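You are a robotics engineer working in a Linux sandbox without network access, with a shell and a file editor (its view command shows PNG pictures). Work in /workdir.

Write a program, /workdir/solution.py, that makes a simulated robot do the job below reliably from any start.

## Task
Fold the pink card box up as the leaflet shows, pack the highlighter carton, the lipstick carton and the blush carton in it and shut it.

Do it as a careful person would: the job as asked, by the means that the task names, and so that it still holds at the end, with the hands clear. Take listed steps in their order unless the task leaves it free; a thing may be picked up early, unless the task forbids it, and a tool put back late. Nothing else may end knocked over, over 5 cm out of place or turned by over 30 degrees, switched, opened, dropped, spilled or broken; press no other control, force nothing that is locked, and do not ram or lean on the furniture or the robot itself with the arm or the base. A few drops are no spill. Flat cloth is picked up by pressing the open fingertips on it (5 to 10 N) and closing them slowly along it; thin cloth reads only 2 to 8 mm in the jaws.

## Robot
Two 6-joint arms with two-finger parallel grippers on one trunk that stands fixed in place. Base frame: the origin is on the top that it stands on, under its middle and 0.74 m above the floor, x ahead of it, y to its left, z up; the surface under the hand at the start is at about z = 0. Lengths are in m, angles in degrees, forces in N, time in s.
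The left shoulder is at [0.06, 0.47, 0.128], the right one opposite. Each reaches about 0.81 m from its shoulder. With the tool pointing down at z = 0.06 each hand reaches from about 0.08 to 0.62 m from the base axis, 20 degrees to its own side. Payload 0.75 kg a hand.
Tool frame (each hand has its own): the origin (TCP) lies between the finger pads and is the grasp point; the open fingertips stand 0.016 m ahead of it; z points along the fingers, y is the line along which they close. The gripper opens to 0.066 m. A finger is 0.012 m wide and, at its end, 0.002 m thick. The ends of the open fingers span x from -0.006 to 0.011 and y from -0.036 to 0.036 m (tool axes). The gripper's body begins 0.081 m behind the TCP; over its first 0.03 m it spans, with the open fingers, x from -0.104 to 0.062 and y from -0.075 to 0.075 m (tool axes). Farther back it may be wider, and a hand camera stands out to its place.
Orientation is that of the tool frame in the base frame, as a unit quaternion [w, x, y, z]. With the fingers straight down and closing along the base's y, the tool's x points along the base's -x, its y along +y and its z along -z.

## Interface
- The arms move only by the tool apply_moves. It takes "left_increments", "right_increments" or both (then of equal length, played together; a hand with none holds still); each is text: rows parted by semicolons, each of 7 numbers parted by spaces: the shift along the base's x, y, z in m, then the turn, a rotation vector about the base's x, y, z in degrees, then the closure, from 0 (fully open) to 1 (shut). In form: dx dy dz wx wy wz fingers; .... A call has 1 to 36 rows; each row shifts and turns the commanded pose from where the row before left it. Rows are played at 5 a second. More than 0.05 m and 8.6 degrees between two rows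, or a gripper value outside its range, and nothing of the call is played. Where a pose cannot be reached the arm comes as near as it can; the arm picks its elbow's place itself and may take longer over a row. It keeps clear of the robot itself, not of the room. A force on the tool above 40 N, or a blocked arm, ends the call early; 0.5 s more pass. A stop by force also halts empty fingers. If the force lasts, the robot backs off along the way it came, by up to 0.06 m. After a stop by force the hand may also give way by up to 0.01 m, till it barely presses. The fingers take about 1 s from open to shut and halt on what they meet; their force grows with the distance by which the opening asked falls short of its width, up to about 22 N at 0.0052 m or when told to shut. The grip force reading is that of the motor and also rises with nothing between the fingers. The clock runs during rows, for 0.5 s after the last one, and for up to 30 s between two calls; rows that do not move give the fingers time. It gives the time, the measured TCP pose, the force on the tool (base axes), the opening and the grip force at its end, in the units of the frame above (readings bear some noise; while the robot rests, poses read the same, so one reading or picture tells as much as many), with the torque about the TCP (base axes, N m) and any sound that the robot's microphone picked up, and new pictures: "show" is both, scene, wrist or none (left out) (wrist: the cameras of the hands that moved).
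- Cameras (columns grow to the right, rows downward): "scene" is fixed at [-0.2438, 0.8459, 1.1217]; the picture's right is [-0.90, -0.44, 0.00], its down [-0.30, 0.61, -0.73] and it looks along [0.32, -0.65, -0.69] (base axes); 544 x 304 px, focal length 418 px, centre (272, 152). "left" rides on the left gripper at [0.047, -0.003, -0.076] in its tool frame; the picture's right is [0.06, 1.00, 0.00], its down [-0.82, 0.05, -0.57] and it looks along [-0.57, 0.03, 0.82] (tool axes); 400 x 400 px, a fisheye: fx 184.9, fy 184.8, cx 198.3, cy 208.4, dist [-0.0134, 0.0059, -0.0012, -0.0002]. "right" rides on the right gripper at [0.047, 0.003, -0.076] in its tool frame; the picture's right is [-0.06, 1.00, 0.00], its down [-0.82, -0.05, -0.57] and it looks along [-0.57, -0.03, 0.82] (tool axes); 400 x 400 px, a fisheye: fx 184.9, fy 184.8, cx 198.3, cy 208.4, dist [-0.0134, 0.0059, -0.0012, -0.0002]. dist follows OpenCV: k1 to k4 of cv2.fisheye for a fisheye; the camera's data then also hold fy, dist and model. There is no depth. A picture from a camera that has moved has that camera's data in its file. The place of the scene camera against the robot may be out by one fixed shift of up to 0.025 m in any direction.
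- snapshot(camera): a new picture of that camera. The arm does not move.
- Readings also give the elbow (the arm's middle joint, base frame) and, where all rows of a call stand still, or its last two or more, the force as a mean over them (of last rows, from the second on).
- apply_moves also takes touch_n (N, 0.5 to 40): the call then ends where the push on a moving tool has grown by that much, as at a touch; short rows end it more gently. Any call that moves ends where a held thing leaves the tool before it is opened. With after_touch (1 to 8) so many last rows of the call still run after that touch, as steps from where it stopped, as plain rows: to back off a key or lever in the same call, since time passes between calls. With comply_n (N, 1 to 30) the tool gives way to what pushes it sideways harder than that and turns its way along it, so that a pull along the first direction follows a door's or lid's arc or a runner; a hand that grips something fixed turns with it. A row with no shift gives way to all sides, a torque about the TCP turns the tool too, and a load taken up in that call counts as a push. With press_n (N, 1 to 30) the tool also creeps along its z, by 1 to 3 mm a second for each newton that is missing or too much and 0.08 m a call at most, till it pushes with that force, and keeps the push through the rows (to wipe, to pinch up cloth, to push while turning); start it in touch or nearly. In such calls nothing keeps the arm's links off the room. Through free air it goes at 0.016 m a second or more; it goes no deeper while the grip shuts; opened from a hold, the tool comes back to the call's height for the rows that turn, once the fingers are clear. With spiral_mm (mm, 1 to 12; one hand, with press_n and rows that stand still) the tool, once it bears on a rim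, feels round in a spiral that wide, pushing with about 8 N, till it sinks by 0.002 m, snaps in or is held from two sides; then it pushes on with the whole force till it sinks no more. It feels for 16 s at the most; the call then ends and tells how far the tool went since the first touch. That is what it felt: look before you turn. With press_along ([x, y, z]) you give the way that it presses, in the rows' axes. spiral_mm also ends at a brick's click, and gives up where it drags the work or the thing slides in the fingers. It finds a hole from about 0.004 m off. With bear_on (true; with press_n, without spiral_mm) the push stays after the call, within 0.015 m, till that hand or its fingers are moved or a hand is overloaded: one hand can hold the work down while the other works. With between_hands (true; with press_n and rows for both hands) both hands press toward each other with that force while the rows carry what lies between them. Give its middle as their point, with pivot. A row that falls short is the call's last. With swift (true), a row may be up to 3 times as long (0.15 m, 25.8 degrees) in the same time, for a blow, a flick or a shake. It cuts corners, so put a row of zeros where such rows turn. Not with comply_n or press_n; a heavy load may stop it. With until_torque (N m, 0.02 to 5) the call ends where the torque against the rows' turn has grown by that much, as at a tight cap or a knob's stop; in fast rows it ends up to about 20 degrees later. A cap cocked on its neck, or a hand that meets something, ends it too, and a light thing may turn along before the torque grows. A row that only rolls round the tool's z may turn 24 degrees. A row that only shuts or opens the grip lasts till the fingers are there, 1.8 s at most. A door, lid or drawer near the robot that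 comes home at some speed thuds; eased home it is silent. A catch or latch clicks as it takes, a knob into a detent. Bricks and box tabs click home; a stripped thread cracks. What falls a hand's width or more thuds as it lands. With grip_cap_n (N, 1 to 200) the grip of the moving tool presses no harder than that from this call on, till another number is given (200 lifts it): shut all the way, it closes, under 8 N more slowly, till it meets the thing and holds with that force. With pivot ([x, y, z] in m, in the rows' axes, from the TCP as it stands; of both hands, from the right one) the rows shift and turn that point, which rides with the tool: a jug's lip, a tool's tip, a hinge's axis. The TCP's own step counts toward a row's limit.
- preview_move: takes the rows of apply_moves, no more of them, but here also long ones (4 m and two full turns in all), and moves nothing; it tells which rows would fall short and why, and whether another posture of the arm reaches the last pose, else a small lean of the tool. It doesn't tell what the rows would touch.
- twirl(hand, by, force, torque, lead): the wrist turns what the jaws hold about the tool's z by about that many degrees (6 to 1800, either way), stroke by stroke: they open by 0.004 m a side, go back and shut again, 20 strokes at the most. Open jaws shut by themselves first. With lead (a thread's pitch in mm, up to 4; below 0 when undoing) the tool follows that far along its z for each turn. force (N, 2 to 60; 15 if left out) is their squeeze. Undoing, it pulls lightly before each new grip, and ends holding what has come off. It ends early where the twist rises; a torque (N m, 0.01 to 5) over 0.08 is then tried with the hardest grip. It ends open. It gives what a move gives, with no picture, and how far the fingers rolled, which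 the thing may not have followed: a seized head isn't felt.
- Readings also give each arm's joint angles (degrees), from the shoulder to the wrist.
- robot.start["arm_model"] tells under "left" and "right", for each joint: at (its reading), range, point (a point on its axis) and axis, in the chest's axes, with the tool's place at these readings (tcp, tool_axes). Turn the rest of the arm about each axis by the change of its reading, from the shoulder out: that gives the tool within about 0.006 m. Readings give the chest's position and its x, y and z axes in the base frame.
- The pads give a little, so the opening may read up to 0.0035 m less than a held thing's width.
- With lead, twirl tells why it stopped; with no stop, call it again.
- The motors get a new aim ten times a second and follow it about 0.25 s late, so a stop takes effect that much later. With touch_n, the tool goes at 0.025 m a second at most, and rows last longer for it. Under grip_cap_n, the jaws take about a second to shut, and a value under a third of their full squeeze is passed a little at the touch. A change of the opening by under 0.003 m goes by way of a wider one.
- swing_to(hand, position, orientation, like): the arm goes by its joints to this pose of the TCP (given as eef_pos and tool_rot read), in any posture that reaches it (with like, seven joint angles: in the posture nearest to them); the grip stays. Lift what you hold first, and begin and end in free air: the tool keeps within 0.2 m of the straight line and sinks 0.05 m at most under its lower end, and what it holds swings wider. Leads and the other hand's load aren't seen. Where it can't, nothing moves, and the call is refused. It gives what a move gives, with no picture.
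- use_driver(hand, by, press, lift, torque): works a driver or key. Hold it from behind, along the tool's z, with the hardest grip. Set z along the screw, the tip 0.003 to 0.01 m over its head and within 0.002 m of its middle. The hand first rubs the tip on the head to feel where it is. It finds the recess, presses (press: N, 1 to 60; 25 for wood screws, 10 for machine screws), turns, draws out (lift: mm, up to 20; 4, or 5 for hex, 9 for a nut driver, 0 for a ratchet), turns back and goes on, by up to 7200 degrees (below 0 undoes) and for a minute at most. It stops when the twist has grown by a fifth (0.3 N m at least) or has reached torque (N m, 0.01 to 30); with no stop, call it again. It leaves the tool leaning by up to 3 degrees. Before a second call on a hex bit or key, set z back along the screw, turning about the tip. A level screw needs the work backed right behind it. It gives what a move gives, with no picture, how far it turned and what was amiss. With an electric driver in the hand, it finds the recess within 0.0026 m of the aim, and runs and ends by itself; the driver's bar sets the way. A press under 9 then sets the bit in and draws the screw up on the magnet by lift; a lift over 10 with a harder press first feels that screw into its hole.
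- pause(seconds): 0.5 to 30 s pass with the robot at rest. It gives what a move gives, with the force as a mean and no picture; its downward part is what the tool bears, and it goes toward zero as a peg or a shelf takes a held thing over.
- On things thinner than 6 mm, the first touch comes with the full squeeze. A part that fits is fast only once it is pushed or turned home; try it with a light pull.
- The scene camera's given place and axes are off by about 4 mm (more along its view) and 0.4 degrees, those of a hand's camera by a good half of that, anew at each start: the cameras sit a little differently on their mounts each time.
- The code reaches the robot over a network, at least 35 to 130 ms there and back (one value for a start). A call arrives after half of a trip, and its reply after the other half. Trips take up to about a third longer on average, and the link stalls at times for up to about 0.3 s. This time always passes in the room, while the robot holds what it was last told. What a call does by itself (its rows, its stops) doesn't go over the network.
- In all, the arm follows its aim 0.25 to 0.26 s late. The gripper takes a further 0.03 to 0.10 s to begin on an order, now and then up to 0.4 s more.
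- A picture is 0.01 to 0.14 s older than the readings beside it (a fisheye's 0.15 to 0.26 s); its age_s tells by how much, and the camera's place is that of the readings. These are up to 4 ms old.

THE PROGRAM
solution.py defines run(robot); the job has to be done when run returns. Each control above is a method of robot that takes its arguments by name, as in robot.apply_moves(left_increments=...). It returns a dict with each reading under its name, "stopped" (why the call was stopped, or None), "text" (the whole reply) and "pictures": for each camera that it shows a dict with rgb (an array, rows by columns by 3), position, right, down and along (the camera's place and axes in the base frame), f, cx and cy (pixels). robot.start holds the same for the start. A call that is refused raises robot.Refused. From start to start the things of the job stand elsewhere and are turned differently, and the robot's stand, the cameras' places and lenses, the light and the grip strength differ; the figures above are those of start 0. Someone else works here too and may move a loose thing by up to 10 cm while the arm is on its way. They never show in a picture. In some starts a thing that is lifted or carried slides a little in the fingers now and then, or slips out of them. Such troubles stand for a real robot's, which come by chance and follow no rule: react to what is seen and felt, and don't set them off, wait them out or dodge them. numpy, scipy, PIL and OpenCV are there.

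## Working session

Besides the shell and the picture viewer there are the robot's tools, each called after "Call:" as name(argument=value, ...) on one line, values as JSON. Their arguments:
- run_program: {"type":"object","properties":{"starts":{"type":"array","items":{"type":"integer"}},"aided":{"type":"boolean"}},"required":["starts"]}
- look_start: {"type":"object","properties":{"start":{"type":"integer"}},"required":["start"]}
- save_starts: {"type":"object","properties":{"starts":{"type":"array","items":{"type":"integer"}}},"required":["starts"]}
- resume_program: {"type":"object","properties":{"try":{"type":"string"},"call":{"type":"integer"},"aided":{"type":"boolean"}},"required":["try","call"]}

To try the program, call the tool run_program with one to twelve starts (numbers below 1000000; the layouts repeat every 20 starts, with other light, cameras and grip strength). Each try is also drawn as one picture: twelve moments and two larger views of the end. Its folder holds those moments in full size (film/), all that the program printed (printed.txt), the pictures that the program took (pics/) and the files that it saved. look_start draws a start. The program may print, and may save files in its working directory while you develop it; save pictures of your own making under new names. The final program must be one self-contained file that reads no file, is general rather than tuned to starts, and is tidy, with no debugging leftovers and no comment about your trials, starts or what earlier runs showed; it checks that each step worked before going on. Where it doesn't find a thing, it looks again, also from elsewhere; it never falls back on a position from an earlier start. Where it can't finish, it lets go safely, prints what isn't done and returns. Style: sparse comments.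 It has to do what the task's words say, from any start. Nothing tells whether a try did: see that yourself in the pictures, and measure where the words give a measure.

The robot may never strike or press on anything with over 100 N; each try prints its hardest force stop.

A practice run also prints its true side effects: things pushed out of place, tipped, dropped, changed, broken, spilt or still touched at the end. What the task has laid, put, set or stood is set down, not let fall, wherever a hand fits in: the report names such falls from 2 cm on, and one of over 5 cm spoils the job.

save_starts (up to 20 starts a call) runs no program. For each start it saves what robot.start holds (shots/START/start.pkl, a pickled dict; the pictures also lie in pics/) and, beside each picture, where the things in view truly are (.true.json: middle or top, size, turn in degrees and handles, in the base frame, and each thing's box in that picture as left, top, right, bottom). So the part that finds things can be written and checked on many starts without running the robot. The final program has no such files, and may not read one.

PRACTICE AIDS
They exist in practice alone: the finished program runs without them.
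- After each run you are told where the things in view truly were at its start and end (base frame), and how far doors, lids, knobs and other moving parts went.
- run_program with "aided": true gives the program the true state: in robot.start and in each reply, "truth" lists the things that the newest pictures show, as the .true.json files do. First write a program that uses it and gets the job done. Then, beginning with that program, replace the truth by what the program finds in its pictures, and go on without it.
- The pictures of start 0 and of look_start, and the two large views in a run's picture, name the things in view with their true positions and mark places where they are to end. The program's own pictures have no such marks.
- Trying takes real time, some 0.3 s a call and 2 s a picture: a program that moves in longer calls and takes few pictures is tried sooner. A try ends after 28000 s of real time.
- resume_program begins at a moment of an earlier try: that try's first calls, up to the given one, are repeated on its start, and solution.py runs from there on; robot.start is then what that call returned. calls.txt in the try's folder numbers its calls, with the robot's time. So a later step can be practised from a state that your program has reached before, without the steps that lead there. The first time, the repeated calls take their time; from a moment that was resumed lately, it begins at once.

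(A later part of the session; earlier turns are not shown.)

Call:
run_program(starts=[0,3,8,10,17,18], aided=true)

```text
start 0: the program ran to its end; ended at 139 s after 42 calls; force stops 0; side effects: none; picture: runs/032_start0/film.png
truly, at the start (base frame, m): pink card box middle [0.155, -0.057, 0.001], turned -113.0 degrees; highlighter carton middle [0.01, -0.301, 0.017], turned -92.0 degrees; pink card box inside top [0.157, -0.058, 0.003], turned -113.0 degrees; lipstick carton middle [0.097, -0.313, 0.019], turned -103.0 degrees; blush carton middle [0.184, -0.324, 0.017], turned -106.0 degrees; white wash cloth middle [0.305, -0.492, 0.019], its own corners [[0.378, -0.444, 0.003], [0.371, -0.555, 0.003], [0.236, -0.451, 0.003], [0.378, -0.417, 0.013]], 36% lying open; pink card box right lid wing middle [0.282, -0.227, 0.001], turned to 0.0 degrees (shut 90.0, open 0.0); lilac tray middle [0.44, -0.755, 0.018], turned -90.0 degrees; narrow work board middle [0.097, -0.313, 0.004], turned -98.0 degrees; white tray middle [0.125, -0.712, 0.018], turned -90.0 degrees; pink card box right back ear middle [0.194, -0.201, 0.001], turned to 0.0 degrees (shut 90.0, open 0.0); pink card box lid flap middle [0.397, -0.16, 0.001], turned to 0.0 degrees (shut 90.0, open 0.0); pink card box lid middle [0.32, -0.127, 0.001], turned to -0.0 degrees (shut 90.0, open 0.0)
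truly, at the end (base frame, m): pink card box middle [0.167, 0.011, 0.001], turned -91.0 degrees; highlighter carton middle [0.01, -0.301, 0.017], turned -92.0 degrees; pink card box inside top [0.168, 0.011, 0.003], turned -91.0 degrees; lipstick carton middle [0.097, -0.313, 0.019], turned -103.0 degrees; blush carton middle [0.184, -0.324, 0.017], turned -106.0 degrees; pink card box left back ear middle [0.26, 0.127, 0.001], turned to 0.2 degrees (shut 90.0, open 0.0); pink card box right back ear middle [0.256, -0.108, 0.001], turned to 0.2 degrees (shut 90.0, open 0.0); narrow work board middle [0.097, -0.313, 0.004], turned -98.0 degrees; pink card box left side middle [0.169, 0.128, 0.001], turned to -0.0 degrees (shut 90.0, open 0.0); pink card box left lid wing middle [0.351, 0.115, 0.001], turned to 0.0 degrees (shut 90.0, open 0.0); pink card box right lid wing middle [0.348, -0.099, 0.001], turned to 0.0 degrees (shut 90.0, open 0.0); pink card box right side middle [0.165, -0.107, 0.001], turned to -0.0 degrees (shut 90.0, open 0.0); white wash cloth middle [0.305, -0.492, 0.019], its own corners [[0.378, -0.444, 0.003], [0.371, -0.555, 0.003], [0.236, -0.451, 0.003], [0.378, -0.417, 0.013]], 36% lying open; pink card box left front ear middle [0.077, 0.13, 0.001], turned to 0.3 degrees (shut 90.0, open 0.0); pink card box right front ear middle [0.073, -0.105, 0.001], turned to 0.3 degrees (shut 90.0, open 0.0); pink card box back wall middle [0.259, 0.009, 0.001], turned to 0.0 degrees (shut 90.0, open 0.0)
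truly, parts that move: pink card box right lid wing turns from 90 (shut) to 0 (open) degrees: 0 at the start, 0 to 0 on the way, 0 at the end; pink card box right back ear turns from 90 (shut) to 0 (open) degrees: 0 at the start, 0 to 0.2 on the way, 0.2 at the end; pink card box lid flap turns from 90 (shut) to 0 (open) degrees: 0 at the start, 0 to 0 on the way, 0 at the end; pink card box lid turns from 90 (shut) to 0 (open) degrees: -0 at the start, -0 to -0 on the way, -0 at the end; pink card box back wall turns from 90 (shut) to 0 (open) degrees: -0 at the start, -0 to -0 on the way, 0 at the end; pink card box right side turns from 90 (shut) to 0 (open) degrees: -0 at the start, -0 to -0 on the way, -0 at the end; pink card box left side turns from 90 (shut) to 0 (open) degrees: -0 at the start, -0 to -0 on the way, -0 at the end; pink card box left front ear turns from 90 (shut) to 0 (open) degrees: -0 at the start, -0 to 0.3 on the way, 0.3 at the end

start 3: the program ran to its end; ended at 260 s after 81 calls; force stops 0; side effects: none; picture: runs/032_start3/film.png
truly, at the start (base frame, m): pink card box middle [0.169, 0.031, 0.001], turned -102.0 degrees; highlighter carton middle [0.059, -0.241, 0.017], turned -84.0 degrees; pink card box inside top [0.171, 0.031, 0.003], turned -102.0 degrees; lipstick carton middle [0.147, -0.242, 0.019], turned -95.0 degrees; blush carton middle [0.235, -0.242, 0.017], turned -98.0 degrees; pink card box back wall middle [0.259, 0.012, 0.001], turned to -0.0 degrees (shut 90.0, open 0.0); pink card box lid middle [0.345, -0.005, 0.001], turned to -0.0 degrees (shut 90.0, open 0.0); pink card box right back ear middle [0.235, -0.103, 0.001], turned to 0.0 degrees (shut 90.0, open 0.0); pink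 card box right lid wing middle [0.326, -0.111, 0.001], turned to 0.0 degrees (shut 90.0, open 0.0); white wash cloth middle [0.305, -0.442, 0.019], its own corners [[0.377, -0.395, 0.003], [0.37, -0.505, 0.003], [0.236, -0.401, 0.003], [0.378, -0.367, 0.013]], 36% lying open; pink card box left back ear middle [0.282, 0.127, 0.001], turned to 0.0 degrees (shut 90.0, open 0.0); pink card box left lid wing middle [0.37, 0.099, 0.001], turned to 0.0 degrees (shut 90.0, open 0.0); pink card box lid flap middle [0.426, -0.022, 0.001], turned to 0.0 degrees (shut 90.0, open 0.0); pink card box right side middle [0.145, -0.084, 0.001], turned to -0.0 degrees (shut 90.0, open 0.0); pink card box left side middle [0.193, 0.146, 0.001], turned to -0.0 degrees (shut 90.0, open 0.0); pink card box front wall middle [0.079, 0.05, 0.001], turned to -0.0 degrees (shut 90.0, open 0.0)
truly, at the end (base frame, m): pink card box middle [0.162, 0.012, 0.001], turned -91.0 degrees; highlighter carton middle [0.059, -0.241, 0.017], turned -84.0 degrees; pink card box inside top [0.164, 0.012, 0.003], turned -91.0 degrees; lipstick carton middle [0.147, -0.242, 0.019], turned -95.0 degrees; blush carton middle [0.235, -0.242, 0.017], turned -98.0 degrees; narrow work board middle [0.147, -0.242, 0.004], turned -90.0 degrees; white wash cloth middle [0.305, -0.442, 0.019], its own corners [[0.377, -0.395, 0.003], [0.37, -0.505, 0.003], [0.236, -0.401, 0.003], [0.378, -0.367, 0.013]], 36% lying open; pink card box left back ear middle [0.256, 0.128, 0.001], turned to 0.1 degrees (shut 90.0, open 0.0); pink card box right back ear middle [0.251, -0.107, 0.001], turned to 0.1 degrees (shut 90.0, open 0.0); pink card box left side middle [0.165, 0.13, 0.001], turned to -0.0 degrees (shut 90.0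, open 0.0); pink card box left lid wing middle [0.347, 0.115, 0.001], turned to 0.1 degrees (shut 90.0, open 0.0); pink card box right lid wing middle [0.342, -0.099, 0.001], turned to 0.0 degrees (shut 90.0, open 0.0); pink card box right side middle [0.159, -0.105, 0.001], turned to -0.0 degrees (shut 90.0, open 0.0); pink card box left front ear middle [0.073, 0.132, 0.001], turned to 0.1 degrees (shut 90.0, open 0.0); pink card box right front ear middle [0.067, -0.103, 0.001], turned to 0.0 degrees (shut 90.0, open 0.0); pink card box back wall middle [0.254, 0.01, 0.001], turned to -0.0 degrees (shut 90.0, open 0.0)
truly, parts that move: pink card box back wall turns from 90 (shut) to 0 (open) degrees: -0 at the start, -0 to -0 on the way, -0 at the end; pink card box lid turns from 90 (shut) to 0 (open) degrees: -0 at the start, -0 to -0 on the way, 0 at the end; pink card box right back ear turns from 90 (shut) to 0 (open) degrees: 0 at the start, 0 to 0.1 on the way, 0.1 at the end; pink card box right lid wing turns from 90 (shut) to 0 (open) degrees: 0 at the start, 0 to 0 on the way, 0 at the end; pink card box left back ear turns from 90 (shut) to 0 (open) degrees: 0 at the start, 0 to 0.1 on the way, 0.1 at the end; pink card box left lid wing turns from 90 (shut) to 0 (open) degrees: 0 at the start, 0 to 0.1 on the way, 0.1 at the end; pink card box lid flap turns from 90 (shut) to 0 (open) degrees: 0 at the start, 0 to 0 on the way, 0 at the end; pink card box right side turns from 90 (shut) to 0 (open) degrees: -0 at the start, -0 to -0 on the way, -0 at the end

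start 8: the program ran to its end; ended at 155 s after 49 calls; force stops 0; side effects: none; picture: runs/032_start8/film.png
truly, at the start (base frame, m): pink card box middle [0.155, -0.092, 0.001], turned -103.0 degrees; highlighter carton middle [0.054, -0.334, 0.017], turned -80.0 degrees; pink card box inside top [0.156, -0.092, 0.003], turned -103.0 degrees; lipstick carton middle [0.141, -0.329, 0.019], turned -91.0 degrees; blush carton middle [0.229, -0.323, 0.017], turned -94.0 degrees; white wash cloth middle [0.305, -0.492, 0.019], its own corners [[0.377, -0.445, 0.003], [0.37, -0.555, 0.003], [0.236, -0.451, 0.003], [0.378, -0.417, 0.013]], 36% lying open; pink card box right lid wing middle [0.309, -0.237, 0.001], turned to 0.0 degrees (shut 90.0, open 0.0); narrow work board middle [0.141, -0.329, 0.004], turned -86.0 degrees; pink card box right back ear middle [0.217, -0.227, 0.001], turned to 0.0 degrees (shut 90.0, open 0.0); pink card box right side middle [0.128, -0.207, 0.001], turned to -0.0 degrees (shut 90.0, open 0.0); pink card box lid middle [0.329, -0.132, 0.001], turned to -0.0 degrees (shut 90.0, open 0.0); pink card box lid flap middle [0.411, -0.151, 0.001], turned to 0.0 degrees (shut 90.0, open 0.0); pink card box back wall middle [0.244, -0.113, 0.001], turned to -0.0 degrees (shut 90.0, open 0.0); pink card box right front ear middle [0.039, -0.186, 0.001], turned to -0.0 degrees (shut 90.0, open 0.0); pink card box left lid wing middle [0.357, -0.029, 0.001], turned to 0.0 degrees (shut 90.0, open 0.0); pink card box left back ear middle [0.27, 0.002, 0.001], turned to 0.0 degrees (shut 90.0, open 0.0)
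truly, at the end (base frame, m): pink card box middle [0.164, 0.009, 0.001], turned -90.0 degrees; highlighter carton middle [0.054, -0.334, 0.017], turned -80.0 degrees; pink card box inside top [0.166, 0.009, 0.003], turned -90.0 degrees; lipstick carton middle [0.141, -0.329, 0.019], turned -91.0 degrees; blush carton middle [0.229, -0.323, 0.017], turned -94.0 degrees; narrow work board middle [0.141, -0.329, 0.004], turned -86.0 degrees; pink card box left back ear middle [0.256, 0.126, 0.001], turned to 0.1 degrees (shut 90.0, open 0.0); pink card box right back ear middle [0.256, -0.109, 0.001], turned to 0.2 degrees (shut 90.0, open 0.0); pink card box left side middle [0.165, 0.127, 0.001], turned to -0.0 degrees (shut 90.0, open 0.0); pink card box left lid wing middle [0.347, 0.115, 0.001], turned to 0.0 degrees (shut 90.0, open 0.0); white wash cloth middle [0.305, -0.492, 0.019], its own corners [[0.377, -0.445, 0.003], [0.37, -0.555, 0.003], [0.236, -0.451, 0.003], [0.378, -0.417, 0.013]], 36% lying open; pink card box right side middle [0.164, -0.109, 0.001], turned to 0.0 degrees (shut 90.0, open 0.0); pink card box right lid wing middle [0.347, -0.098, 0.001], turned to 0.0 degrees (shut 90.0, open 0.0); pink card box left front ear middle [0.073, 0.127, 0.001], turned to 0.1 degrees (shut 90.0, open 0.0); pink card box right front ear middle [0.072, -0.108, 0.001], turned to 0.2 degrees (shut 90.0, open 0.0); pink card box back wall middle [0.256, 0.009, 0.001], turned to -0.0 degrees (shut 90.0, open 0.0)
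truly, parts that move: pink card box right lid wing turns from 90 (shut) to 0 (open) degrees: 0 at the start, 0 to 0 on the way, 0 at the end; pink card box right back ear turns from 90 (shut) to 0 (open) degrees: 0 at the start, 0 to 0.2 on the way, 0.2 at the end; pink card box right side turns from 90 (shut) to 0 (open) degrees: -0 at the start, -0 to -0 on the way, 0 at the end; pink card box lid turns from 90 (shut) to 0 (open) degrees: -0 at the start, -0 to -0 on the way, 0 at the end; pink card box lid flap turns from 90 (shut) to 0 (open) degrees: 0 at the start, 0 to 0 on the way, 0 at the end; pink card box back wall turns from 90 (shut) to 0 (open) degrees: -0 at the start, -0 to -0 on the way, -0 at the end; pink card box right front ear turns from 90 (shut) to 0 (open) degrees: -0 at the start, -0 to 0.2 on the way, 0.2 at the end; pink card box left lid wing turns from 90 (shut) to 0 (open) degrees: 0 at the start, 0 to 0 on the way, 0 at the end

start 10: the program ran to its end; ended at 181 s after 50 calls; force stops 0; side effects: none; picture: runs/032_start10/film.png
truly, at the start (base frame, m): pink card box middle [0.186, -0.053, 0.001], turned -65.0 degrees; highlighter carton middle [0.291, -0.328, 0.017], turned 97.0 degrees; pink card box inside top [0.187, -0.052, 0.003], turned -65.0 degrees; lipstick carton middle [0.203, -0.33, 0.019], turned 86.0 degrees; blush carton middle [0.115, -0.332, 0.017], turned 83.0 degrees; white wash cloth middle [0.305, -0.492, 0.019], its own corners [[0.377, -0.445, 0.003], [0.37, -0.555, 0.003], [0.236, -0.451, 0.003], [0.378, -0.417, 0.013]], 36% lying open; narrow work board middle [0.203, -0.33, 0.004], turned 91.0 degrees; pink card box right side middle [0.236, -0.159, 0.001], turned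 to -0.0 degrees (shut 90.0, open 0.0); pink card box right back ear middle [0.319, -0.12, 0.001], turned to 0.0 degrees (shut 90.0, open 0.0); pink card box right front ear middle [0.153, -0.198, 0.001], turned to -0.0 degrees (shut 90.0, open 0.0); lilac tray middle [0.44, -0.755, 0.018], turned -90.0 degrees; pink card box right lid wing middle [0.397, -0.071, 0.001], turned to 0.0 degrees (shut 90.0, open 0.0); pink card box left lid wing middle [0.305, 0.122, 0.001], turned to 0.0 degrees (shut 90.0, open 0.0)
truly, at the end (base frame, m): pink card box middle [0.186, -0.053, 0.001], turned -65.0 degrees; highlighter carton middle [0.291, -0.328, 0.017], turned 97.0 degrees; pink card box inside top [0.187, -0.052, 0.003], turned -65.0 degrees; lipstick carton middle [0.203, -0.33, 0.019], turned 86.0 degrees; blush carton middle [0.115, -0.332, 0.017], turned 83.0 degrees; box leaflet middle [0.642, -0.087, 0.133], turned -92.0 degrees; pink card box right lid wing middle [0.397, -0.071, 0.001], turned to 0.0 degrees (shut 90.0, open 0.0); pink card box right back ear middle [0.319, -0.12, 0.001], turned to 0.0 degrees (shut 90.0, open 0.0); pink card box lid flap middle [0.423, 0.06, 0.001], turned to 0.0 degrees (shut 90.0, open 0.0); pink card box lid middle [0.348, 0.024, 0.001], turned to -0.0 degrees (shut 90.0, open 0.0); pink card box left lid wing middle [0.305, 0.122, 0.001], turned to 0.0 degrees (shut 90.0, open 0.0); pink card box left back ear middle [0.218, 0.093, 0.001], turned to 0.0 degrees (shut 90.0, open 0.0); pink card box back wall middle [0.269, -0.013, 0.001], turned to -0.0 degrees (shut 90.0, open 0.0); pink card box right side middle [0.236, -0.159, 0.001], turned to -0.0 degrees (shut 90.0, open 0.0); pink card box left side middle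 [0.136, 0.054, 0.001], turned to -0.0 degrees (shut 90.0, open 0.0); pink card box right front ear middle [0.153, -0.198, 0.001], turned to -0.0 degrees (shut 90.0, open 0.0)
truly, parts that move: pink card box right side turns from 90 (shut) to 0 (open) degrees: -0 at the start, -0 to -0 on the way, -0 at the end; pink card box right back ear turns from 90 (shut) to 0 (open) degrees: 0 at the start, 0 to 0 on the way, 0 at the end; pink card box right front ear turns from 90 (shut) to 0 (open) degrees: -0 at the start, -0 to -0 on the way, -0 at the end; pink card box right lid wing turns from 90 (shut) to 0 (open) degrees: 0 at the start, 0 to 0 on the way, 0 at the end; pink card box left lid wing turns from 90 (shut) to 0 (open) degrees: 0 at the start, 0 to 0 on the way, 0 at the end; pink card box left back ear turns from 90 (shut) to 0 (open) degrees: 0 at the start, 0 to 0 on the way, 0 at the end; pink card box front wall turns from 90 (shut) to 0 (open) degrees: -0 at the start, -0 to -0 on the way, -0 at the end; pink card box wall top turns from 90 (shut) to 0 (open) degrees: -0 at the start, -0 to -0 on the way, -0 at the end

start 17: the program ran to its end; ended at 171 s after 46 calls; force stops 0; side effects: none; picture: runs/032_start17/film.png
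truly, at the start (base frame, m): pink card box middle [0.198, -0.055, 0.001], turned -82.0 degrees; highlighter carton middle [0.041, -0.322, 0.017], turned -76.0 degrees; pink card box inside top [0.199, -0.055, 0.003], turned -82.0 degrees; lipstick carton middle [0.129, -0.31, 0.019], turned -87.0 degrees; blush carton middle [0.216, -0.297, 0.017], turned -90.0 degrees; white wash cloth middle [0.305, -0.492, 0.019], its own corners [[0.378, -0.444, 0.003], [0.371, -0.555, 0.003], [0.236, -0.451, 0.003], [0.378, -0.417, 0.013]], 36% lying open; narrow work board middle [0.129, -0.31, 0.004], turned -82.0 degrees; pink card box right back ear middle [0.305, -0.158, 0.001], turned to 0.0 degrees (shut 90.0, open 0.0); pink card box right side middle [0.214, -0.171, 0.001], turned to -0.0 degrees (shut 90.0, open 0.0); pink card box right lid wing middle [0.394, -0.135, 0.001], turned to 0.0 degrees (shut 90.0, open 0.0); pink card box right front ear middle [0.123, -0.184, 0.001], turned to -0.0 degrees (shut 90.0, open 0.0); pink card box left lid wing middle [0.363, 0.077, 0.001], turned to 0.0 degrees (shut 90.0, open 0.0)
truly, at the end (base frame, m): pink card box middle [0.198, -0.055, 0.001], turned -82.0 degrees; highlighter carton middle [0.041, -0.322, 0.017], turned -76.0 degrees; pink card box inside top [0.199, -0.055, 0.003], turned -82.0 degrees; blush carton middle [0.216, -0.297, 0.017], turned -90.0 degrees; pink card box left front ear middle [0.09, 0.048, 0.001], turned to -0.0 degrees (shut 90.0, open 0.0); pink card box inner wall middle [0.049, -0.076, 0.001], turned to -0.0 degrees (shut 90.0, open 0.0); pink card box wall top middle [0.078, -0.072, 0.001], turned to -0.0 degrees (shut 90.0, open 0.0); pink card box front wall middle [0.107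, -0.068, 0.001], turned to -0.0 degrees (shut 90.0, open 0.0); pink card box left side middle [0.181, 0.061, 0.001], turned to -0.0 degrees (shut 90.0, open 0.0); pink card box left back ear middle [0.272, 0.074, 0.001], turned to 0.0 degrees (shut 90.0, open 0.0); pink card box right front ear middle [0.123, -0.184, 0.001], turned to -0.0 degrees (shut 90.0, open 0.0); pink card box left lid wing middle [0.363, 0.077, 0.001], turned to 0.0 degrees (shut 90.0, open 0.0); pink card box back wall middle [0.289, -0.042, 0.001], turned to -0.0 degrees (shut 90.0, open 0.0); pink card box right side middle [0.214, -0.171, 0.001], turned to -0.0 degrees (shut 90.0, open 0.0); pink card box right back ear middle [0.305, -0.158, 0.001], turned to 0.0 degrees (shut 90.0, open 0.0); pink card box lid middle [0.375, -0.03, 0.001], turned to -0.0 degrees (shut 90.0, open 0.0)
truly, parts that move: pink card box right back ear turns from 90 (shut) to 0 (open) degrees: 0 at the start, 0 to 0 on the way, 0 at the end; pink card box right side turns from 90 (shut) to 0 (open) degrees: -0 at the start, -0 to -0 on the way, -0 at the end; pink card box right lid wing turns from 90 (shut) to 0 (open) degrees: 0 at the start, 0 to 0 on the way, 0 at the end; pink card box right front ear turns from 90 (shut) to 0 (open) degrees: -0 at the start, -0 to -0 on the way, -0 at the end; pink card box left lid wing turns from 90 (shut) to 0 (open) degrees: 0 at the start, 0 to 0 on the way, 0 at the end; pink card box left back ear turns from 90 (shut) to 0 (open) degrees: 0 at the start, 0 to 0 on the way, 0 at the end; pink card box left side turns from 90 (shut) to 0 (open) degrees: -0 at the start, -0 to -0 on the way, -0 at the end; pink card box back wall turns from 90 (shut) to 0 (open)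 degrees: -0 at the start, -0 to -0 on the way, -0 at the end

start 18: the program ran to its end; ended at 367 s after 115 calls; force stops 0; side effects: none; picture: runs/032_start18/film.png
truly, at the start (base frame, m): pink card box middle [0.186, 0.026, 0.001], turned -119.0 degrees; highlighter carton middle [0.075, -0.251, 0.017], turned -86.0 degrees; pink card box inside top [0.188, 0.025, 0.003], turned -119.0 degrees; lipstick carton middle [0.163, -0.253, 0.019], turned -97.0 degrees; blush carton middle [0.251, -0.256, 0.017], turned -100.0 degrees; white wash cloth middle [0.305, -0.442, 0.019], its own corners [[0.377, -0.395, 0.003], [0.37, -0.505, 0.003], [0.236, -0.401, 0.003], [0.378, -0.367, 0.013]], 36% lying open; narrow work board middle [0.163, -0.253, 0.004], turned -92.0 degrees; pink card box right lid wing middle [0.295, -0.156, 0.001], turned to 0.0 degrees (shut 90.0, open 0.0); pink card box right back ear middle [0.21, -0.121, 0.001], turned to 0.0 degrees (shut 90.0, open 0.0); pink card box lid flap middle [0.416, -0.101, 0.001], turned to 0.0 degrees (shut 90.0, open 0.0); pink card box lid middle [0.343, -0.061, 0.001], turned to -0.0 degrees (shut 90.0, open 0.0); lilac tray middle [0.44, -0.705, 0.018], turned -90.0 degrees; white tray middle [0.125, -0.662, 0.018], turned -90.0 degrees; pink card box right side middle [0.129, -0.077, 0.001], turned to -0.0 degrees (shut 90.0, open 0.0); pink card box back wall middle [0.267, -0.019, 0.001], turned to -0.0 degrees (shut 90.0, open 0.0); pink card box left side middle [0.243, 0.129, 0.001], turned to -0.0 degrees (shut 90.0, open 0.0)
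truly, at the end (base frame, m): pink card box middle [0.138, 0.02, 0.001], turned -104.0 degrees; highlighter carton middle [0.124, -0.244, 0.017], turned -86.0 degrees; pink card box inside top [0.139, 0.02, 0.003], turned -104.0 degrees; lipstick carton middle [0.235, -0.263, 0.02], turned -87.0 degrees; blush carton middle [0.297, -0.256, 0.017], turned -100.0 degrees; white wash cloth middle [0.305, -0.442, 0.019], its own corners [[0.377, -0.395, 0.003], [0.37, -0.505, 0.003], [0.236, -0.401, 0.003], [0.378, -0.367, 0.013]], 36% lying open; pink card box left back ear middle [0.255, 0.111, 0.001], turned to 0.1 degrees (shut 90.0, open 0.0); pink card box left side middle [0.167, 0.134, 0.001], turned to -0.0 degrees (shut 90.0, open 0.0); narrow work board middle [0.209, -0.253, 0.004], turned -92.0 degrees; pink card box left lid wing middle [0.341, 0.078, 0.001], turned to 0.1 degrees (shut 90.0, open 0.0); pink card box left front ear middle [0.078, 0.157, 0.001], turned to 0.0 degrees (shut 90.0, open 0.0); pink card box back wall middle [0.227, -0.003, 0.001], turned to 0.0 degrees (shut 90.0, open 0.0); pink card box right lid wing middle [0.288, -0.129, 0.001], turned to 0.0 degrees (shut 90.0, open 0.0); white tray middle [0.125, -0.662, 0.018], turned -90.0 degrees; pink card box lid middle [0.312, -0.024, 0.001], turned to -0.0 degrees (shut 90.0, open 0.0); pink card box right back ear middle [0.197, -0.116, 0.001], turned to 0.0 degrees (shut 90.0, open 0.0)
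truly, parts that move: pink card box right lid wing turns from 90 (shut) to 0 (open) degrees: 0 at the start, 0 to 0 on the way, 0 at the end; pink card box right back ear turns from 90 (shut) to 0 (open) degrees: 0 at the start, 0 to 0.1 on the way, 0 at the end; pink card box lid flap turns from 90 (shut) to 0 (open) degrees: 0 at the start, 0 to 0 on the way, -0 at the end; pink card box lid turns from 90 (shut) to 0 (open) degrees: -0 at the start, -0 to -0 on the way, -0 at the end; pink card box right side turns from 90 (shut) to 0 (open) degrees: -0 at the start, -0 to -0 on the way, 0 at the end; pink card box back wall turns from 90 (shut) to 0 (open) degrees: -0 at the start, -0 to -0 on the way, 0 at the end; pink card box left side turns from 90 (shut) to 0 (open) degrees: -0 at the start, -0 to -0 on the way, -0 at the end; pink card box left front ear turns from 90 (shut) to 0 (open) degrees: -0 at the start, -0 to -0 on the way, 0 at the end
```

```bash
cd /workdir; ls runs | tail -7
```

```text
031_start2
032_start0
032_start10
032_start17
032_start18
032_start3
032_start8
```

```bash
cd /workdir && for s in 0 3 8 10 17 18; do echo "--- $s"; grep -v -e '^#' -e '^$' runs/032_start$s/printed.txt | awk '/find_blank/{printf "%s ", $NF; next} {print}' | cut -c1-210 | head -34; grep '^t=' runs/032_start$s/printed.txt; done; ls -l --time-style=full-iso runs/032*/printed.txt | cut -c30-
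```

```text
--- 0
== 0 finding the flat box t=6
0.95 0.96 0.93 0.98 0.96 1.00 1.00 0.93 0.92 0.94 0.95 0.98 0.93 0.99 0.99 1.00 0.91   calibrate [149.4 -60.3 -23.5] err [-5.6 -3.3 -0.5]
   [0.16, 0.18, 0.27, 0.2, 0.26, 0.3, 0.16, 0.17, 0.24, 0.16, 0.17, 0.21, 0.2, 0.14, 0.17, 0.17]
   [0.35, -0.38, 0.19, 1.25, -0.35, -3.97, 1.66, 0.53, -3.58, -0.4, -0.39, -0.0]
   [0.62, 0.21, 0.19, -3.7, 2.5, 1.19, 4.89, 0.1, -3.25, 0.45, -0.08, 0.01]
== -> True
The box is folded, packed and shut.
  spot_carton 0.45 [344.3 -90.5  40. ]
  spot_carton 0.37 [404.5 139.6  95. ]
  measure_carton [403.3 139.9  97.1] [5.5 8. ]
  spot_carton 0.40 [540.5 380.5 115. ]
  measure_carton [547.1 371.3 109.7] [-6.   0.5]
  spot_carton 0.47 [   4. -302.    0.]
  spot_carton 0.52 [   2. -302.    0.]
  measure_carton [   2.5 -301.1   15.8] [1.2 1. ]
highlighter [   2.5 -301.1  195.8] ([0.01, -0.301, 0.017], (-92.0, 0))
  spot_carton 0.40 [ 177.6 -326.4   75. ]
  spot_carton 0.39 [ 176.9 -328.2   70. ]
  measure_carton [ 176.6 -328.1   42.6] [3.8 3.8]
blush [ 176.6 -328.1  222.6] ([0.184, -0.324, 0.017], (-106.0, 0))
  find_box [161.5   6.9  -1.3] err [-5.5 -4.1 -0.3] share 0.98 
  find_box [162.2   8.1  -1.5] err [-4.8 -2.9 -0.5] share 0.97 
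t=139 real 178
t=139 real 178
--- 3
== 0 finding the flat box t=6
0.59 0.95 0.97 0.88 0.99 0.89 1.00 0.99 0.93 0.88 0.93 0.88 0.95 0.89 1.00 1.00 0.90 0.44 0.38   calibrate [170.3  29.7 -12.6] err [ 1.3 -1.3 -0.6]
   [0.18, 0.22, 0.15, 0.14, 0.16, 0.16, 0.13, 0.2, 0.29, 0.4, 0.15, 0.21, 0.35, 0.26, 0.18]
   [-0.1, 0.31, -0.6, 2.12, -1.07, -3.76, -1.2, -0.33, -0.26, 0.02, -0.22, 0.0]
   [-2.14, 0.02, -0.21, 2.67, 3.43, 4.79, -2.03, 2.03, 0.25, 0.02, 0.11, 0.0]
== -> True
The box is folded, packed and shut.
  spot_carton 0.57 [ 353.5 -102.    35. ]
  spot_carton 0.28 [ 591.3 -126.2  150. ]
  measure_carton [ 586.6 -125.2  154.8] [4. 2.]
  spot_carton 0.32 [ 665.7 -317.1   95. ]
  measure_carton [ 660.9 -316.8  115.2] [5.  8.8]
  spot_carton 0.42 [ 469.3 -211.7  175. ]
  measure_carton [ 469.1 -212.4  190.7] [-1.   0.2]
  spot_carton 0.49 [ 222.3 -100.4   35. ]
  spot_carton 0.32 [295.3 120.8  95. ]
  measure_carton [296.3 125.9  91.2] [4.  6.8]
  spot_carton 0.66 [549.2 -14.3  25. ]
  measure_carton [548.2 -14.8  37.9] [-14. -14.]
  spot_carton 0.31 [621.2 227.5  10. ]
  measure_carton [617.6 223.6  16.5] [5.8 4.2]
  spot_carton 0.84 [ 160.4 -245.1   85. ]
  spot_carton 0.53 [ 419. -400.   20.]
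  measure_carton [ 414.6 -401.8   24.3] [-12.5 -14. ]
  spot_carton 0.51 [ 259.7 -143.2   70. ]
  measure_carton [ 256.  -151.7   56.6] [-10. -14.]
  spot_carton 0.33 [175.4  93.   45. ]
  measure_carton [167.7  88.2  39.1] [-2.2 -2.5]
  spot_carton 0.44 [366.3  27.5  35. ]
  spot_carton 0.36 [436.1 262.4  95. ]
  measure_carton [436.8 265.2  98.1] [-2.2  0. ]
  spot_carton 0.58 [  54.  -239.7    5. ]
  spot_carton 0.67 [258.4  17.1   5. ]
  measure_carton [263.2  21.7   7.9] [1.8 7.2]
t=260 real 310
--- 8
== 0 finding the flat box t=5
0.93 0.93 0.88 0.96 0.99 0.99 0.99 0.92 0.91 0.92 0.93 0.96 0.91 1.00 0.99 1.00 0.88   calibrate [153.2 -92.  -12.9] err [-1.8 -0.   0.1]
   [0.16, 0.2, 0.33, 0.18, 0.16, 0.2, 0.15, 0.2, 0.15, 0.14, 0.17, 0.15, 0.17, 0.18, 0.15, 0.21]
   [-0.46, -0.08, -0.43, 1.61, 0.86, 0.24, 2.09, -0.2, -4.36, -0.17, -0.24, -0.0]
   [-0.69, -0.02, 0.25, 1.41, 0.29, -5.03, -0.55, 0.49, -0.72, -0.17, 0.12, -0.01]
== -> True
The box is folded, packed and shut.
  spot_carton 0.52 [347.9 -97.9  40. ]
  spot_carton 0.36 [404.9 131.5 100. ]
  measure_carton [408.1 137.9  98.4] [5.  2.8]
  spot_carton 0.38 [549.7 373.8 115. ]
  measure_carton [554.7 365.9 104.7] [ 5.2 -2.5]
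  spot_carton 0.53 [  53.4 -334.5   10. ]
  spot_carton 0.56 [  49.1 -333.3   10. ]
  measure_carton [  51.7 -332.9   11.2] [1. 1.]
highlighter [  51.7 -332.9  191.2] ([0.054, -0.334, 0.017], (-80.0, 0))
  spot_carton 0.41 [ 228.4 -323.5   85. ]
  spot_carton 0.40 [ 228.4 -323.5   85. ]
  measure_carton [ 228.9 -323.2   80.6] [1.2 2. ]
blush [ 228.9 -323.2  170.6] ([0.229, -0.323, 0.017], (-94.0, 0))
  find_box [163.8   3.8  -0.9] err [-0.2 -0.2  0.1] share 0.96 
  find_box [163.9   9.   -0.1] err [-0.1 -0.  -0.1] share 0.97 
  find_box [163.9   9.1  -0.2] err [-0.1  0.1 -0.2] share 0.98 
t=155 real 207
t=155 real 207
--- 10
== 0 finding the flat box t=6
0.89 1.00 0.87 0.98 0.89 1.00 0.99 0.91 0.89 0.99 0.90 0.99 0.89 1.00 1.00 0.93 0.89   calibrate [186.4 -50.8  25.8] err [0.4 2.2 0.8]
   [0.21, 0.2, 0.28, 0.18, 0.28, 0.24, 0.16, 0.45, 0.14, 0.16, 0.42, 0.15, 0.38, 0.37, 0.24, 0.25]
   [1.1, -0.23, 0.33, -3.79, -0.23, -1.13, -1.59, 0.56, 2.7, -0.16, -0.16, 0.01]
   [1.75, 0.52, -0.84, -2.46, -1.72, 1.07, -2.41, 0.97, 1.12, -0.27, -0.36, 0.0]
== -> True
The box is folded, packed and shut.
  spot_carton 0.54 [ 355.3 -108.1   35. ]
  spot_carton 0.32 [417.3  81.9  90. ]
  measure_carton [420.1  83.8  96.9] [-3.8  1.2]
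  spot_carton 0.42 [272.9 212.8 150. ]
  measure_carton [272.2 209.  163.4] [-2.5 -2. ]
  spot_carton 0.44 [309.7  63.2  85. ]
  measure_carton [308.1  58.3  80.8] [1.  1.2]
  spot_carton 0.47 [ 225.8 -105.3   35. ]
  spot_carton 1.25 [ 382.7 -353.9  175. ]
  measure_carton [ 380.3 -345.8  176.8] [-10. -11.]
  spot_carton 0.73 [ 246.8 -613.2  115. ]
  measure_carton [ 244.6 -608.6  117.9] [-11.5 -14. ]
  spot_carton 0.63 [ 221.6 -320.5   60. ]
  measure_carton [ 217.3 -324.3   43.3] [ 0.8 -2. ]
  spot_carton 0.53 [ 491.9 -103.2   35. ]
  spot_carton 0.51 [ 511.1 -348.4   30. ]
  measure_carton [ 508.  -340.8   22.6] [-14.   -3.2]
  spot_carton 0.47 [350.4 -89.7  70. ]
  measure_carton [350.4 -98.7  60.2] [ -7.5 -10.5]
  spot_carton 0.46 [ 593.3 -263.4   15. ]
  measure_carton [ 582.2 -251.6   12. ] [-8.8 -4.2]
  spot_carton 0.44 [363.   25.2  35. ]
  spot_carton 0.28 [603.7  -7.6 155. ]
  measure_carton [603.7  -9.4 147.8] [-0.5 -0.2]
  spot_carton 0.41 [ 559.4 -214.8   80. ]
  measure_carton [ 560.5 -212.5   73.5] [-6.   4.2]
  spot_carton 0.32 [481.3  -3.1 135. ]
t=181 real 210
--- 17
== 0 finding the flat box t=5
0.95 1.00 0.92 0.98 0.93 1.00 1.00 0.90 0.93 0.99 0.92 0.99 0.93 0.99 0.99 0.94 0.94   calibrate [198.6 -54.5   7.7] err [ 0.6  0.5 -0.3]
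   [0.16, 0.15, 0.21, 0.19, 0.12, 0.12, 0.18, 0.14, 0.18, 0.18, 0.12, 0.12, 0.2, 0.15, 0.13, 0.13]
   [1.08, 0.26, -0.26, -2.35, -1.15, -1.71, -4.49, -1.83, 2.68, -0.08, 0.11, 0.01]
   [-1.07, -0.07, 0.29, 1.69, 0.33, 2.63, -2.08, 0.47, -0.1, -0.16, -0.21, -0.0]
== -> True
The box is folded, packed and shut.
  spot_carton 0.59 [ 349.1 -102.7   35. ]
  spot_carton 0.36 [411.1  89.3  90. ]
  measure_carton [411.5  86.5  96.4] [-9.2 -0.2]
  spot_carton 0.35 [265.  212.7 150. ]
  measure_carton [261.6 214.3 168.5] [-1.2  1.5]
  spot_carton 0.45 [311.6  74.3  90. ]
  measure_carton [310.5  71.4  84.9] [3.2 1.8]
  spot_carton 0.53 [ 222.3 -100.4   35. ]
  spot_carton 1.28 [ 387.2 -349.7  175. ]
  measure_carton [ 382.  -339.9  170. ] [-3.2 -9. ]
  spot_carton 0.68 [ 247.7 -605.6  115. ]
  measure_carton [ 243.5 -596.1  116.3] [ -5.8 -14. ]
  spot_carton 0.68 [ 142.2 -297.3   65. ]
  measure_carton [ 146.5 -299.    58.5] [ 9.  -3.5]
  spot_carton 0.89 [ 148. -306.   90.]
  spot_carton 0.36 [  25.1 -146.7  145. ]
  measure_carton [  26.8 -145.2  153.6] [-4.5  3. ]
  spot_carton 0.56 [-132.9 -390.6  110. ]
  measure_carton [-125.6 -382.4  101.2] [-3.8 -9.5]
  spot_carton 1.00 [ 101.3 -314.3   95. ]
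  measure_carton [ 101.8 -313.3  103.1] [-7.   4.2]
  spot_carton 0.50 [360.2  25.7  35. ]
  spot_carton 0.32 [599.8   0.  155. ]
  measure_carton [596.8   1.2 146.5] [0.8 3. ]
  spot_carton 0.34 [ 550.9 -189.7   80. ]
  measure_carton [ 548.1 -188.4   68.1] [-5.2  4.5]
  spot_carton 0.39 [ 309.4 -195.1   70. ]
t=170 real 206
--- 18
== 0 finding the flat box t=5
0.88 1.00 0.88 0.98 0.86 0.99 0.99 0.89 0.89 0.98 0.87 0.98 0.89 1.00 0.99 0.88 0.88   calibrate [187.3  22.8 -28.9] err [ 1.3 -3.2  0.1]
   [0.15, 0.12, 0.24, 0.1, 0.18, 0.21, 0.16, 0.17, 0.21, 0.19, 0.33, 0.28, 0.17, 0.2, 0.19, 0.21]
   [-0.3, -0.27, 0.05, 1.93, -0.99, -0.94, -0.35, 1.33, -3.3, 0.12, -0.1, -0.0]
   [0.23, 0.45, -0.12, -2.67, 0.81, 1.25, -4.28, 1.62, 5.39, -0.03, 0.15, 0.0]
== -> True
The box is folded, packed and shut.
  spot_carton 0.55 [ 356.9 -107.    35. ]
  spot_carton 0.33 [417.9  91.1  95. ]
  measure_carton [417.9  92.2  97.5] [1.2 0. ]
  spot_carton 0.37 [267.6 215.9 150. ]
  measure_carton [271.7 212.2 168.5] [-3.5  2. ]
  spot_carton 0.40 [371.9  42.2 110. ]
  measure_carton [363.7  49.9 115.8] [3.2 6.8]
  spot_carton 0.54 [ -92.  -100.2  140. ]
  spot_carton 0.40 [ 112.5 -106.7   20. ]
  measure_carton [ 112.3 -107.1   36.5] [-5.   2.2]
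  spot_carton 0.35 [ 315.9 -124.8  155. ]
  measure_carton [ 314.5 -124.   141.8] [-4.8  0.2]
  spot_carton 0.59 [ 187.1 -247.7   80. ]
  measure_carton [ 185.9 -246.    79.7] [-3.2 -8.5]
  spot_carton 0.69 [ 179.5 -101.5  140. ]
  spot_carton 0.40 [ 375.6 -107.    15. ]
  measure_carton [ 373.  -104.    27.8] [-3.8 -2. ]
  spot_carton 0.51 [215.4 147.1  70. ]
  measure_carton [215.8 133.1  68.2] [-1.5 -8. ]
  spot_carton 0.58 [136.1 374.3 130. ]
  measure_carton [143.3 375.4 147.4] [-0.8  1.8]
  spot_carton 0.57 [365.3  21.9  35. ]
  spot_carton 0.36 [600.8 -10.2 150. ]
  measure_carton [601.9  -9.4 156.6] [6. 3.]
  spot_carton 0.25 [ 668.6 -198.3   95. ]
  measure_carton [ 663.3 -197.1   95.8] [3.8 6.2]
  spot_carton 0.38 [485.3 -42.9 160. ]
t=367 real 462
0 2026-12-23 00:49:16.664023881 +0000 runs/032_start0/printed.txt
2 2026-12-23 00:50:05.428026213 +0000 runs/032_start10/printed.txt
9 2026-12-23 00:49:44.720025223 +0000 runs/032_start17/printed.txt
0 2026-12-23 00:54:01.196037484 +0000 runs/032_start18/printed.txt
9 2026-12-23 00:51:47.120031074 +0000 runs/032_start3/printed.txt
0 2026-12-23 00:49:46.024025285 +0000 runs/032_start8/printed.txt
```

```bash
cd /workdir && grep -v -e '^$' -e _carton -e find_blank runs/032_start18/printed.txt | grep -v '^#[0-9]* shoot.*\] *$' | cut -c1-200 | sed -n 9,60p; tail -n 2506 runs/032_start10/printed.txt | head -6 | cut -c1-200
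```

```text
   [0.15, 0.12, 0.24, 0.1, 0.18, 0.21, 0.16, 0.17, 0.21, 0.19, 0.33, 0.28, 0.17, 0.2, 0.19, 0.21]
   [-0.3, -0.27, 0.05, 1.93, -0.99, -0.94, -0.35, 1.33, -3.3, 0.12, -0.1, -0.0]
   [0.23, 0.45, -0.12, -2.67, 0.81, 1.25, -4.28, 1.62, 5.39, -0.03, 0.15, 0.0]
== -> True
The box is folded, packed and shut.
blush [ 252.1 -263.9  224.7] ([0.251, -0.256, 0.017], (-100.0, 0))
#70 park |r[287 -343 179] e[77.2 -112.9 19.4] F[4 3 2]  
#71 hold |l[19 113 15] e[-0.7 1. -0.3] F[1 0 2] |r[95 -223 35] e[75.4 -110.9 20. ] F[1 0 2]  
#72 hold |l[18.6 112.9 3. ] e[-1.4 0.9 0. ] F[-2 2 12] |r[91 -213 31] e[71.4 -100.9 27.7] F[-3 4 22]  lips(165 -243 38 -7/31)
#73 hold |l[18.7 112.9 3.1] e[-1.3 0.9 0.1] F[-5 4 9] |r[91 -214 31] e[71.3 -102.2 28.4] F[0 3 0]  lips(164 -246 35 -7/25)
#74 hold |l[18.7 112.9 3. ] e[-1.3 0.9 0. ] F[-2 2 16] |r[91 -212 29] e[70.6 -99.9 26.2] F[-5 6 20]  lips(165 -242 39 -8/34)
#75 hold |l[19.7 112.3 3.6] e[-0.3 0.3 0.6] F[-3 2 0] |r[92 -215 31] e[71.8 -102.6 28.1] F[1 4 -1]  lips(164 -248 35 -8/25)
#76 drag |l[-57.4 80.6 2.8] e[1.7 1.5 -0.2] F[5 -3 0] |r[135 -222 25] e[76.4 -110.3 21.9] F[-2 -4 0]  lips(182 -262 23 -1/66) pink(140 19 1 -15/0)
#77 park |l[98 271 160] e[0.1 -0.1 -0.4] F[4 -3 0] |r[105 -423 179] e[6.8 -134.4 19.1] F[-4 0 -3]  lips(184 -262 20 5/90)
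  find_box [138.6  16.3 -15.2] err [-0.4 -2.7 -0.2] share 1.00 
#79 park |r[110 -425 178] e[11.6 -136.2 18.5] F[4 0 0]  
#80 hold |l[20 114 13] e[-0.2 1.6 -1.8] F[1 0 2] |r[67 -241 35] e[46.7 -129. 19.9] F[0 0 3]  
#81 hold |l[20. 112.8 2.8] e[0. 0.8 -0.2] F[0 0 13] |r[65 -243 18] e[45. -131.1 15. ] F[0 0 3]  
#82 hold |l[20. 112.8 2.8] e[0. 0.8 -0.2] F[-1 1 9] |r[65 -245 15] e[44.8 -132.8 11.6] F[1 0 3]  
#83 hold |l[20. 112.8 2.9] e[0. 0.8 -0.1] F[-1 2 13] |r[65 -248 11] e[45.1 -135.5 8. ] F[1 -1 3]  
#84 hold |l[20.1 112.7 2.8] e[0.1 0.7 -0.2] F[0 2 9] |r[65 -248 11] e[45. -135.7 7.5] F[-2 -3 15]  
#85 drag |l[18.7 114. 3. ] e[4.7 2. -0. ] F[3 -2 0] |r[110 -238 10] e[32.2 -135.2 7.3] F[-11 -5 11]  narr(209 -253 4 -2/0) blus(297 -257 17 -10/0) lips(229 -262 20 5/90) high(121 -250 17 4/0)
#86 park |l[98 271 159] e[-0.1 -0.2 -1. ] F[3 -3 0] |r[104 -425 180] e[6. -135.9 19.7] F[-4 0 -2]  lips(235 -264 20 3/90) pink(138 19 1 -15/0)
  find_box [137.6  16.3 -14.8] err [-0.4 -2.7  0.2] share 1.00 
#88 park |r[109 -425 178] e[11.2 -136.1 18.3] F[6 0 1]  
#89 hold |l[19 111 15] e[-0.6 -0.7 -0.4] F[0 -1 3] |r[63 -241 35] e[43.4 -129.4 20.1] F[1 0 3]  
#90 hold |l[18.9 112.7 2.8] e[-1.1 0.7 -0.2] F[-1 2 13] |r[63 -239 28] e[43.2 -127. 24.6] F[3 -11 37]  high(121 -249 17 4/1)
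#91 hold |l[18.9 112.6 2.9] e[-1.1 0.6 -0.1] F[-1 2 4] |r[59 -232 36] e[39.2 -120.3 32.6] F[0 1 -4]  high(121 -247 17 4/0)
#92 hold |l[19. 112.7 2.8] e[-1. 0.7 -0.2] F[-2 3 16] |r[60 -236 28] e[40.4 -124. 25.1] F[0 1 13]  
#93 hold |l[18.9 112.5 2.8] e[-1.1 0.5 -0.2] F[-3 3 5] |r[61 -236 28] e[40.5 -123.9 25.2] F[1 1 8]  
#94 drag |l[16.7 113.2 3. ] e[0.8 1.1 -0. ] F[1 -1 0] |r[120 -229 26] e[41.5 -126.1 23.1] F[-3 -4 0]  high(123 -247 17 3/0) pink(138 20 1 -14/0)
#95 park |l[96 271 159] e[-2.1 0.4 -0.5] F[3 -2 -1] |r[104 -425 178] e[6.2 -136.2 17.8] F[-4 0 -4]  
  find_box [137.2  17.9 -14.5] err [-0.8 -2.1 -0.5] share 0.98 
#97 park |r[109 -425 178] e[10.7 -136. 18.3] F[5 1 0]  
#98 hold |l[21 114 15] e[0.8 1.5 0. ] F[1 -1 2] |r[60 -241 35] e[40.4 -129.4 19.5] F[0 1 3]  
#99 hold |l[21. 112.7 3.1] e[1. 0.7 0.1] F[1 0 9] |r[60 -240 27] e[39.7 -127.5 24.5] F[0 -9 33]  high(124 -246 17 3/1)
#100 hold |l[21. 112.7 3.1] e[1. 0.7 0.1] F[-2 5 14] |r[57 -234 33] e[37.5 -121.6 30.1] F[0 1 -4]  high(124 -245 17 3/0)
#101 hold |l[21. 112.7 3.1] e[1. 0.7 0.1] F[0 1 5] |r[58 -234 28] e[38.2 -122.4 24.9] F[0 2 18]  
#102 hold |l[21. 112.7 3. ] e[1. 0.7 -0. ] F[-2 1 16] |r[57 -236 29] e[37. -124.4 26.1] F[1 1 -3]  
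#103 drag |l[21. 111.8 3.1] e[3.7 1.3 0.1] F[2 0 8] |r[117 -230 28] e[38.6 -125.2 24.7] F[0 -1 2]  
#104 park |l[98 269 162] e[-0.3 -1.9 1.8] F[3 -4 1] |r[103 -423 179] e[4.8 -134.2 19.2] F[-4 0 -2]  
  find_box [137.3  17.6 -14.4] err [-0.7 -2.4 -0.4] share 0.98 
#106 park |r[108 -425 179] e[9.6 -135.8 18.8] F[6 0 1]  
#107 hold |l[21 113 16] e[1.3 1.2 0.7] F[2 -1 2] |r[59 -242 35] e[39.1 -129.8 20.3] F[0 1 3]  
#108 hold |l[20.9 113.2 2.8] e[0.9 1.2 -0.2] F[-1 3 12] |r[58 -241 27] e[37.8 -128.6 24.5] F[2 -8 32]  high(124 -244 17 4/0)
#109 hold |l[20.9 113.2 2.8] e[0.9 1.2 -0.2] F[0 0 9] |r[55 -235 33] e[35. -122.9 29.8] F[1 1 -4]  
#110 hold |l[20.9 113.2 2.7] e[0.9 1.2 -0.3] F[0 1 16] |r[56 -236 28] e[35.5 -124.4 24.9] F[0 -1 17]  
#111 hold |l[20.9 113.2 2.8] e[0.9 1.2 -0.2] F[-1 2 2] |r[55 -237 29] e[35.3 -125. 25.7] F[0 1 -2]  
#112 drag |l[20.1 112. 3. ] e[2.8 1.2 -0. ] F[2 -3 -1] |r[115 -230 27] e[36.6 -125.3 24.2] F[-3 -5 0]  
#113 park |l[100 271 160] e[2.1 -0.1 -0.3] F[3 -3 0] |r[100 -424 176] e[1.7 -134.8 16.4] F[-4 -1 -3]  
  find_box [137.   17.5 -14.4] err [-1.  -2.5 -0.4] share 0.98 
#115 park |r[105 -425 178] e[6.8 -136. 17.6] F[6 1 2]  
  File "solution.py", line 189, in pose
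    return fk(self.hand, q + self.errors[:6])
                         ~~^~~~~~~~~~~~~~~~~
TypeError: unsupported operand type(s) for +: 'NoneType' and 'float'

t=181 real 210
```

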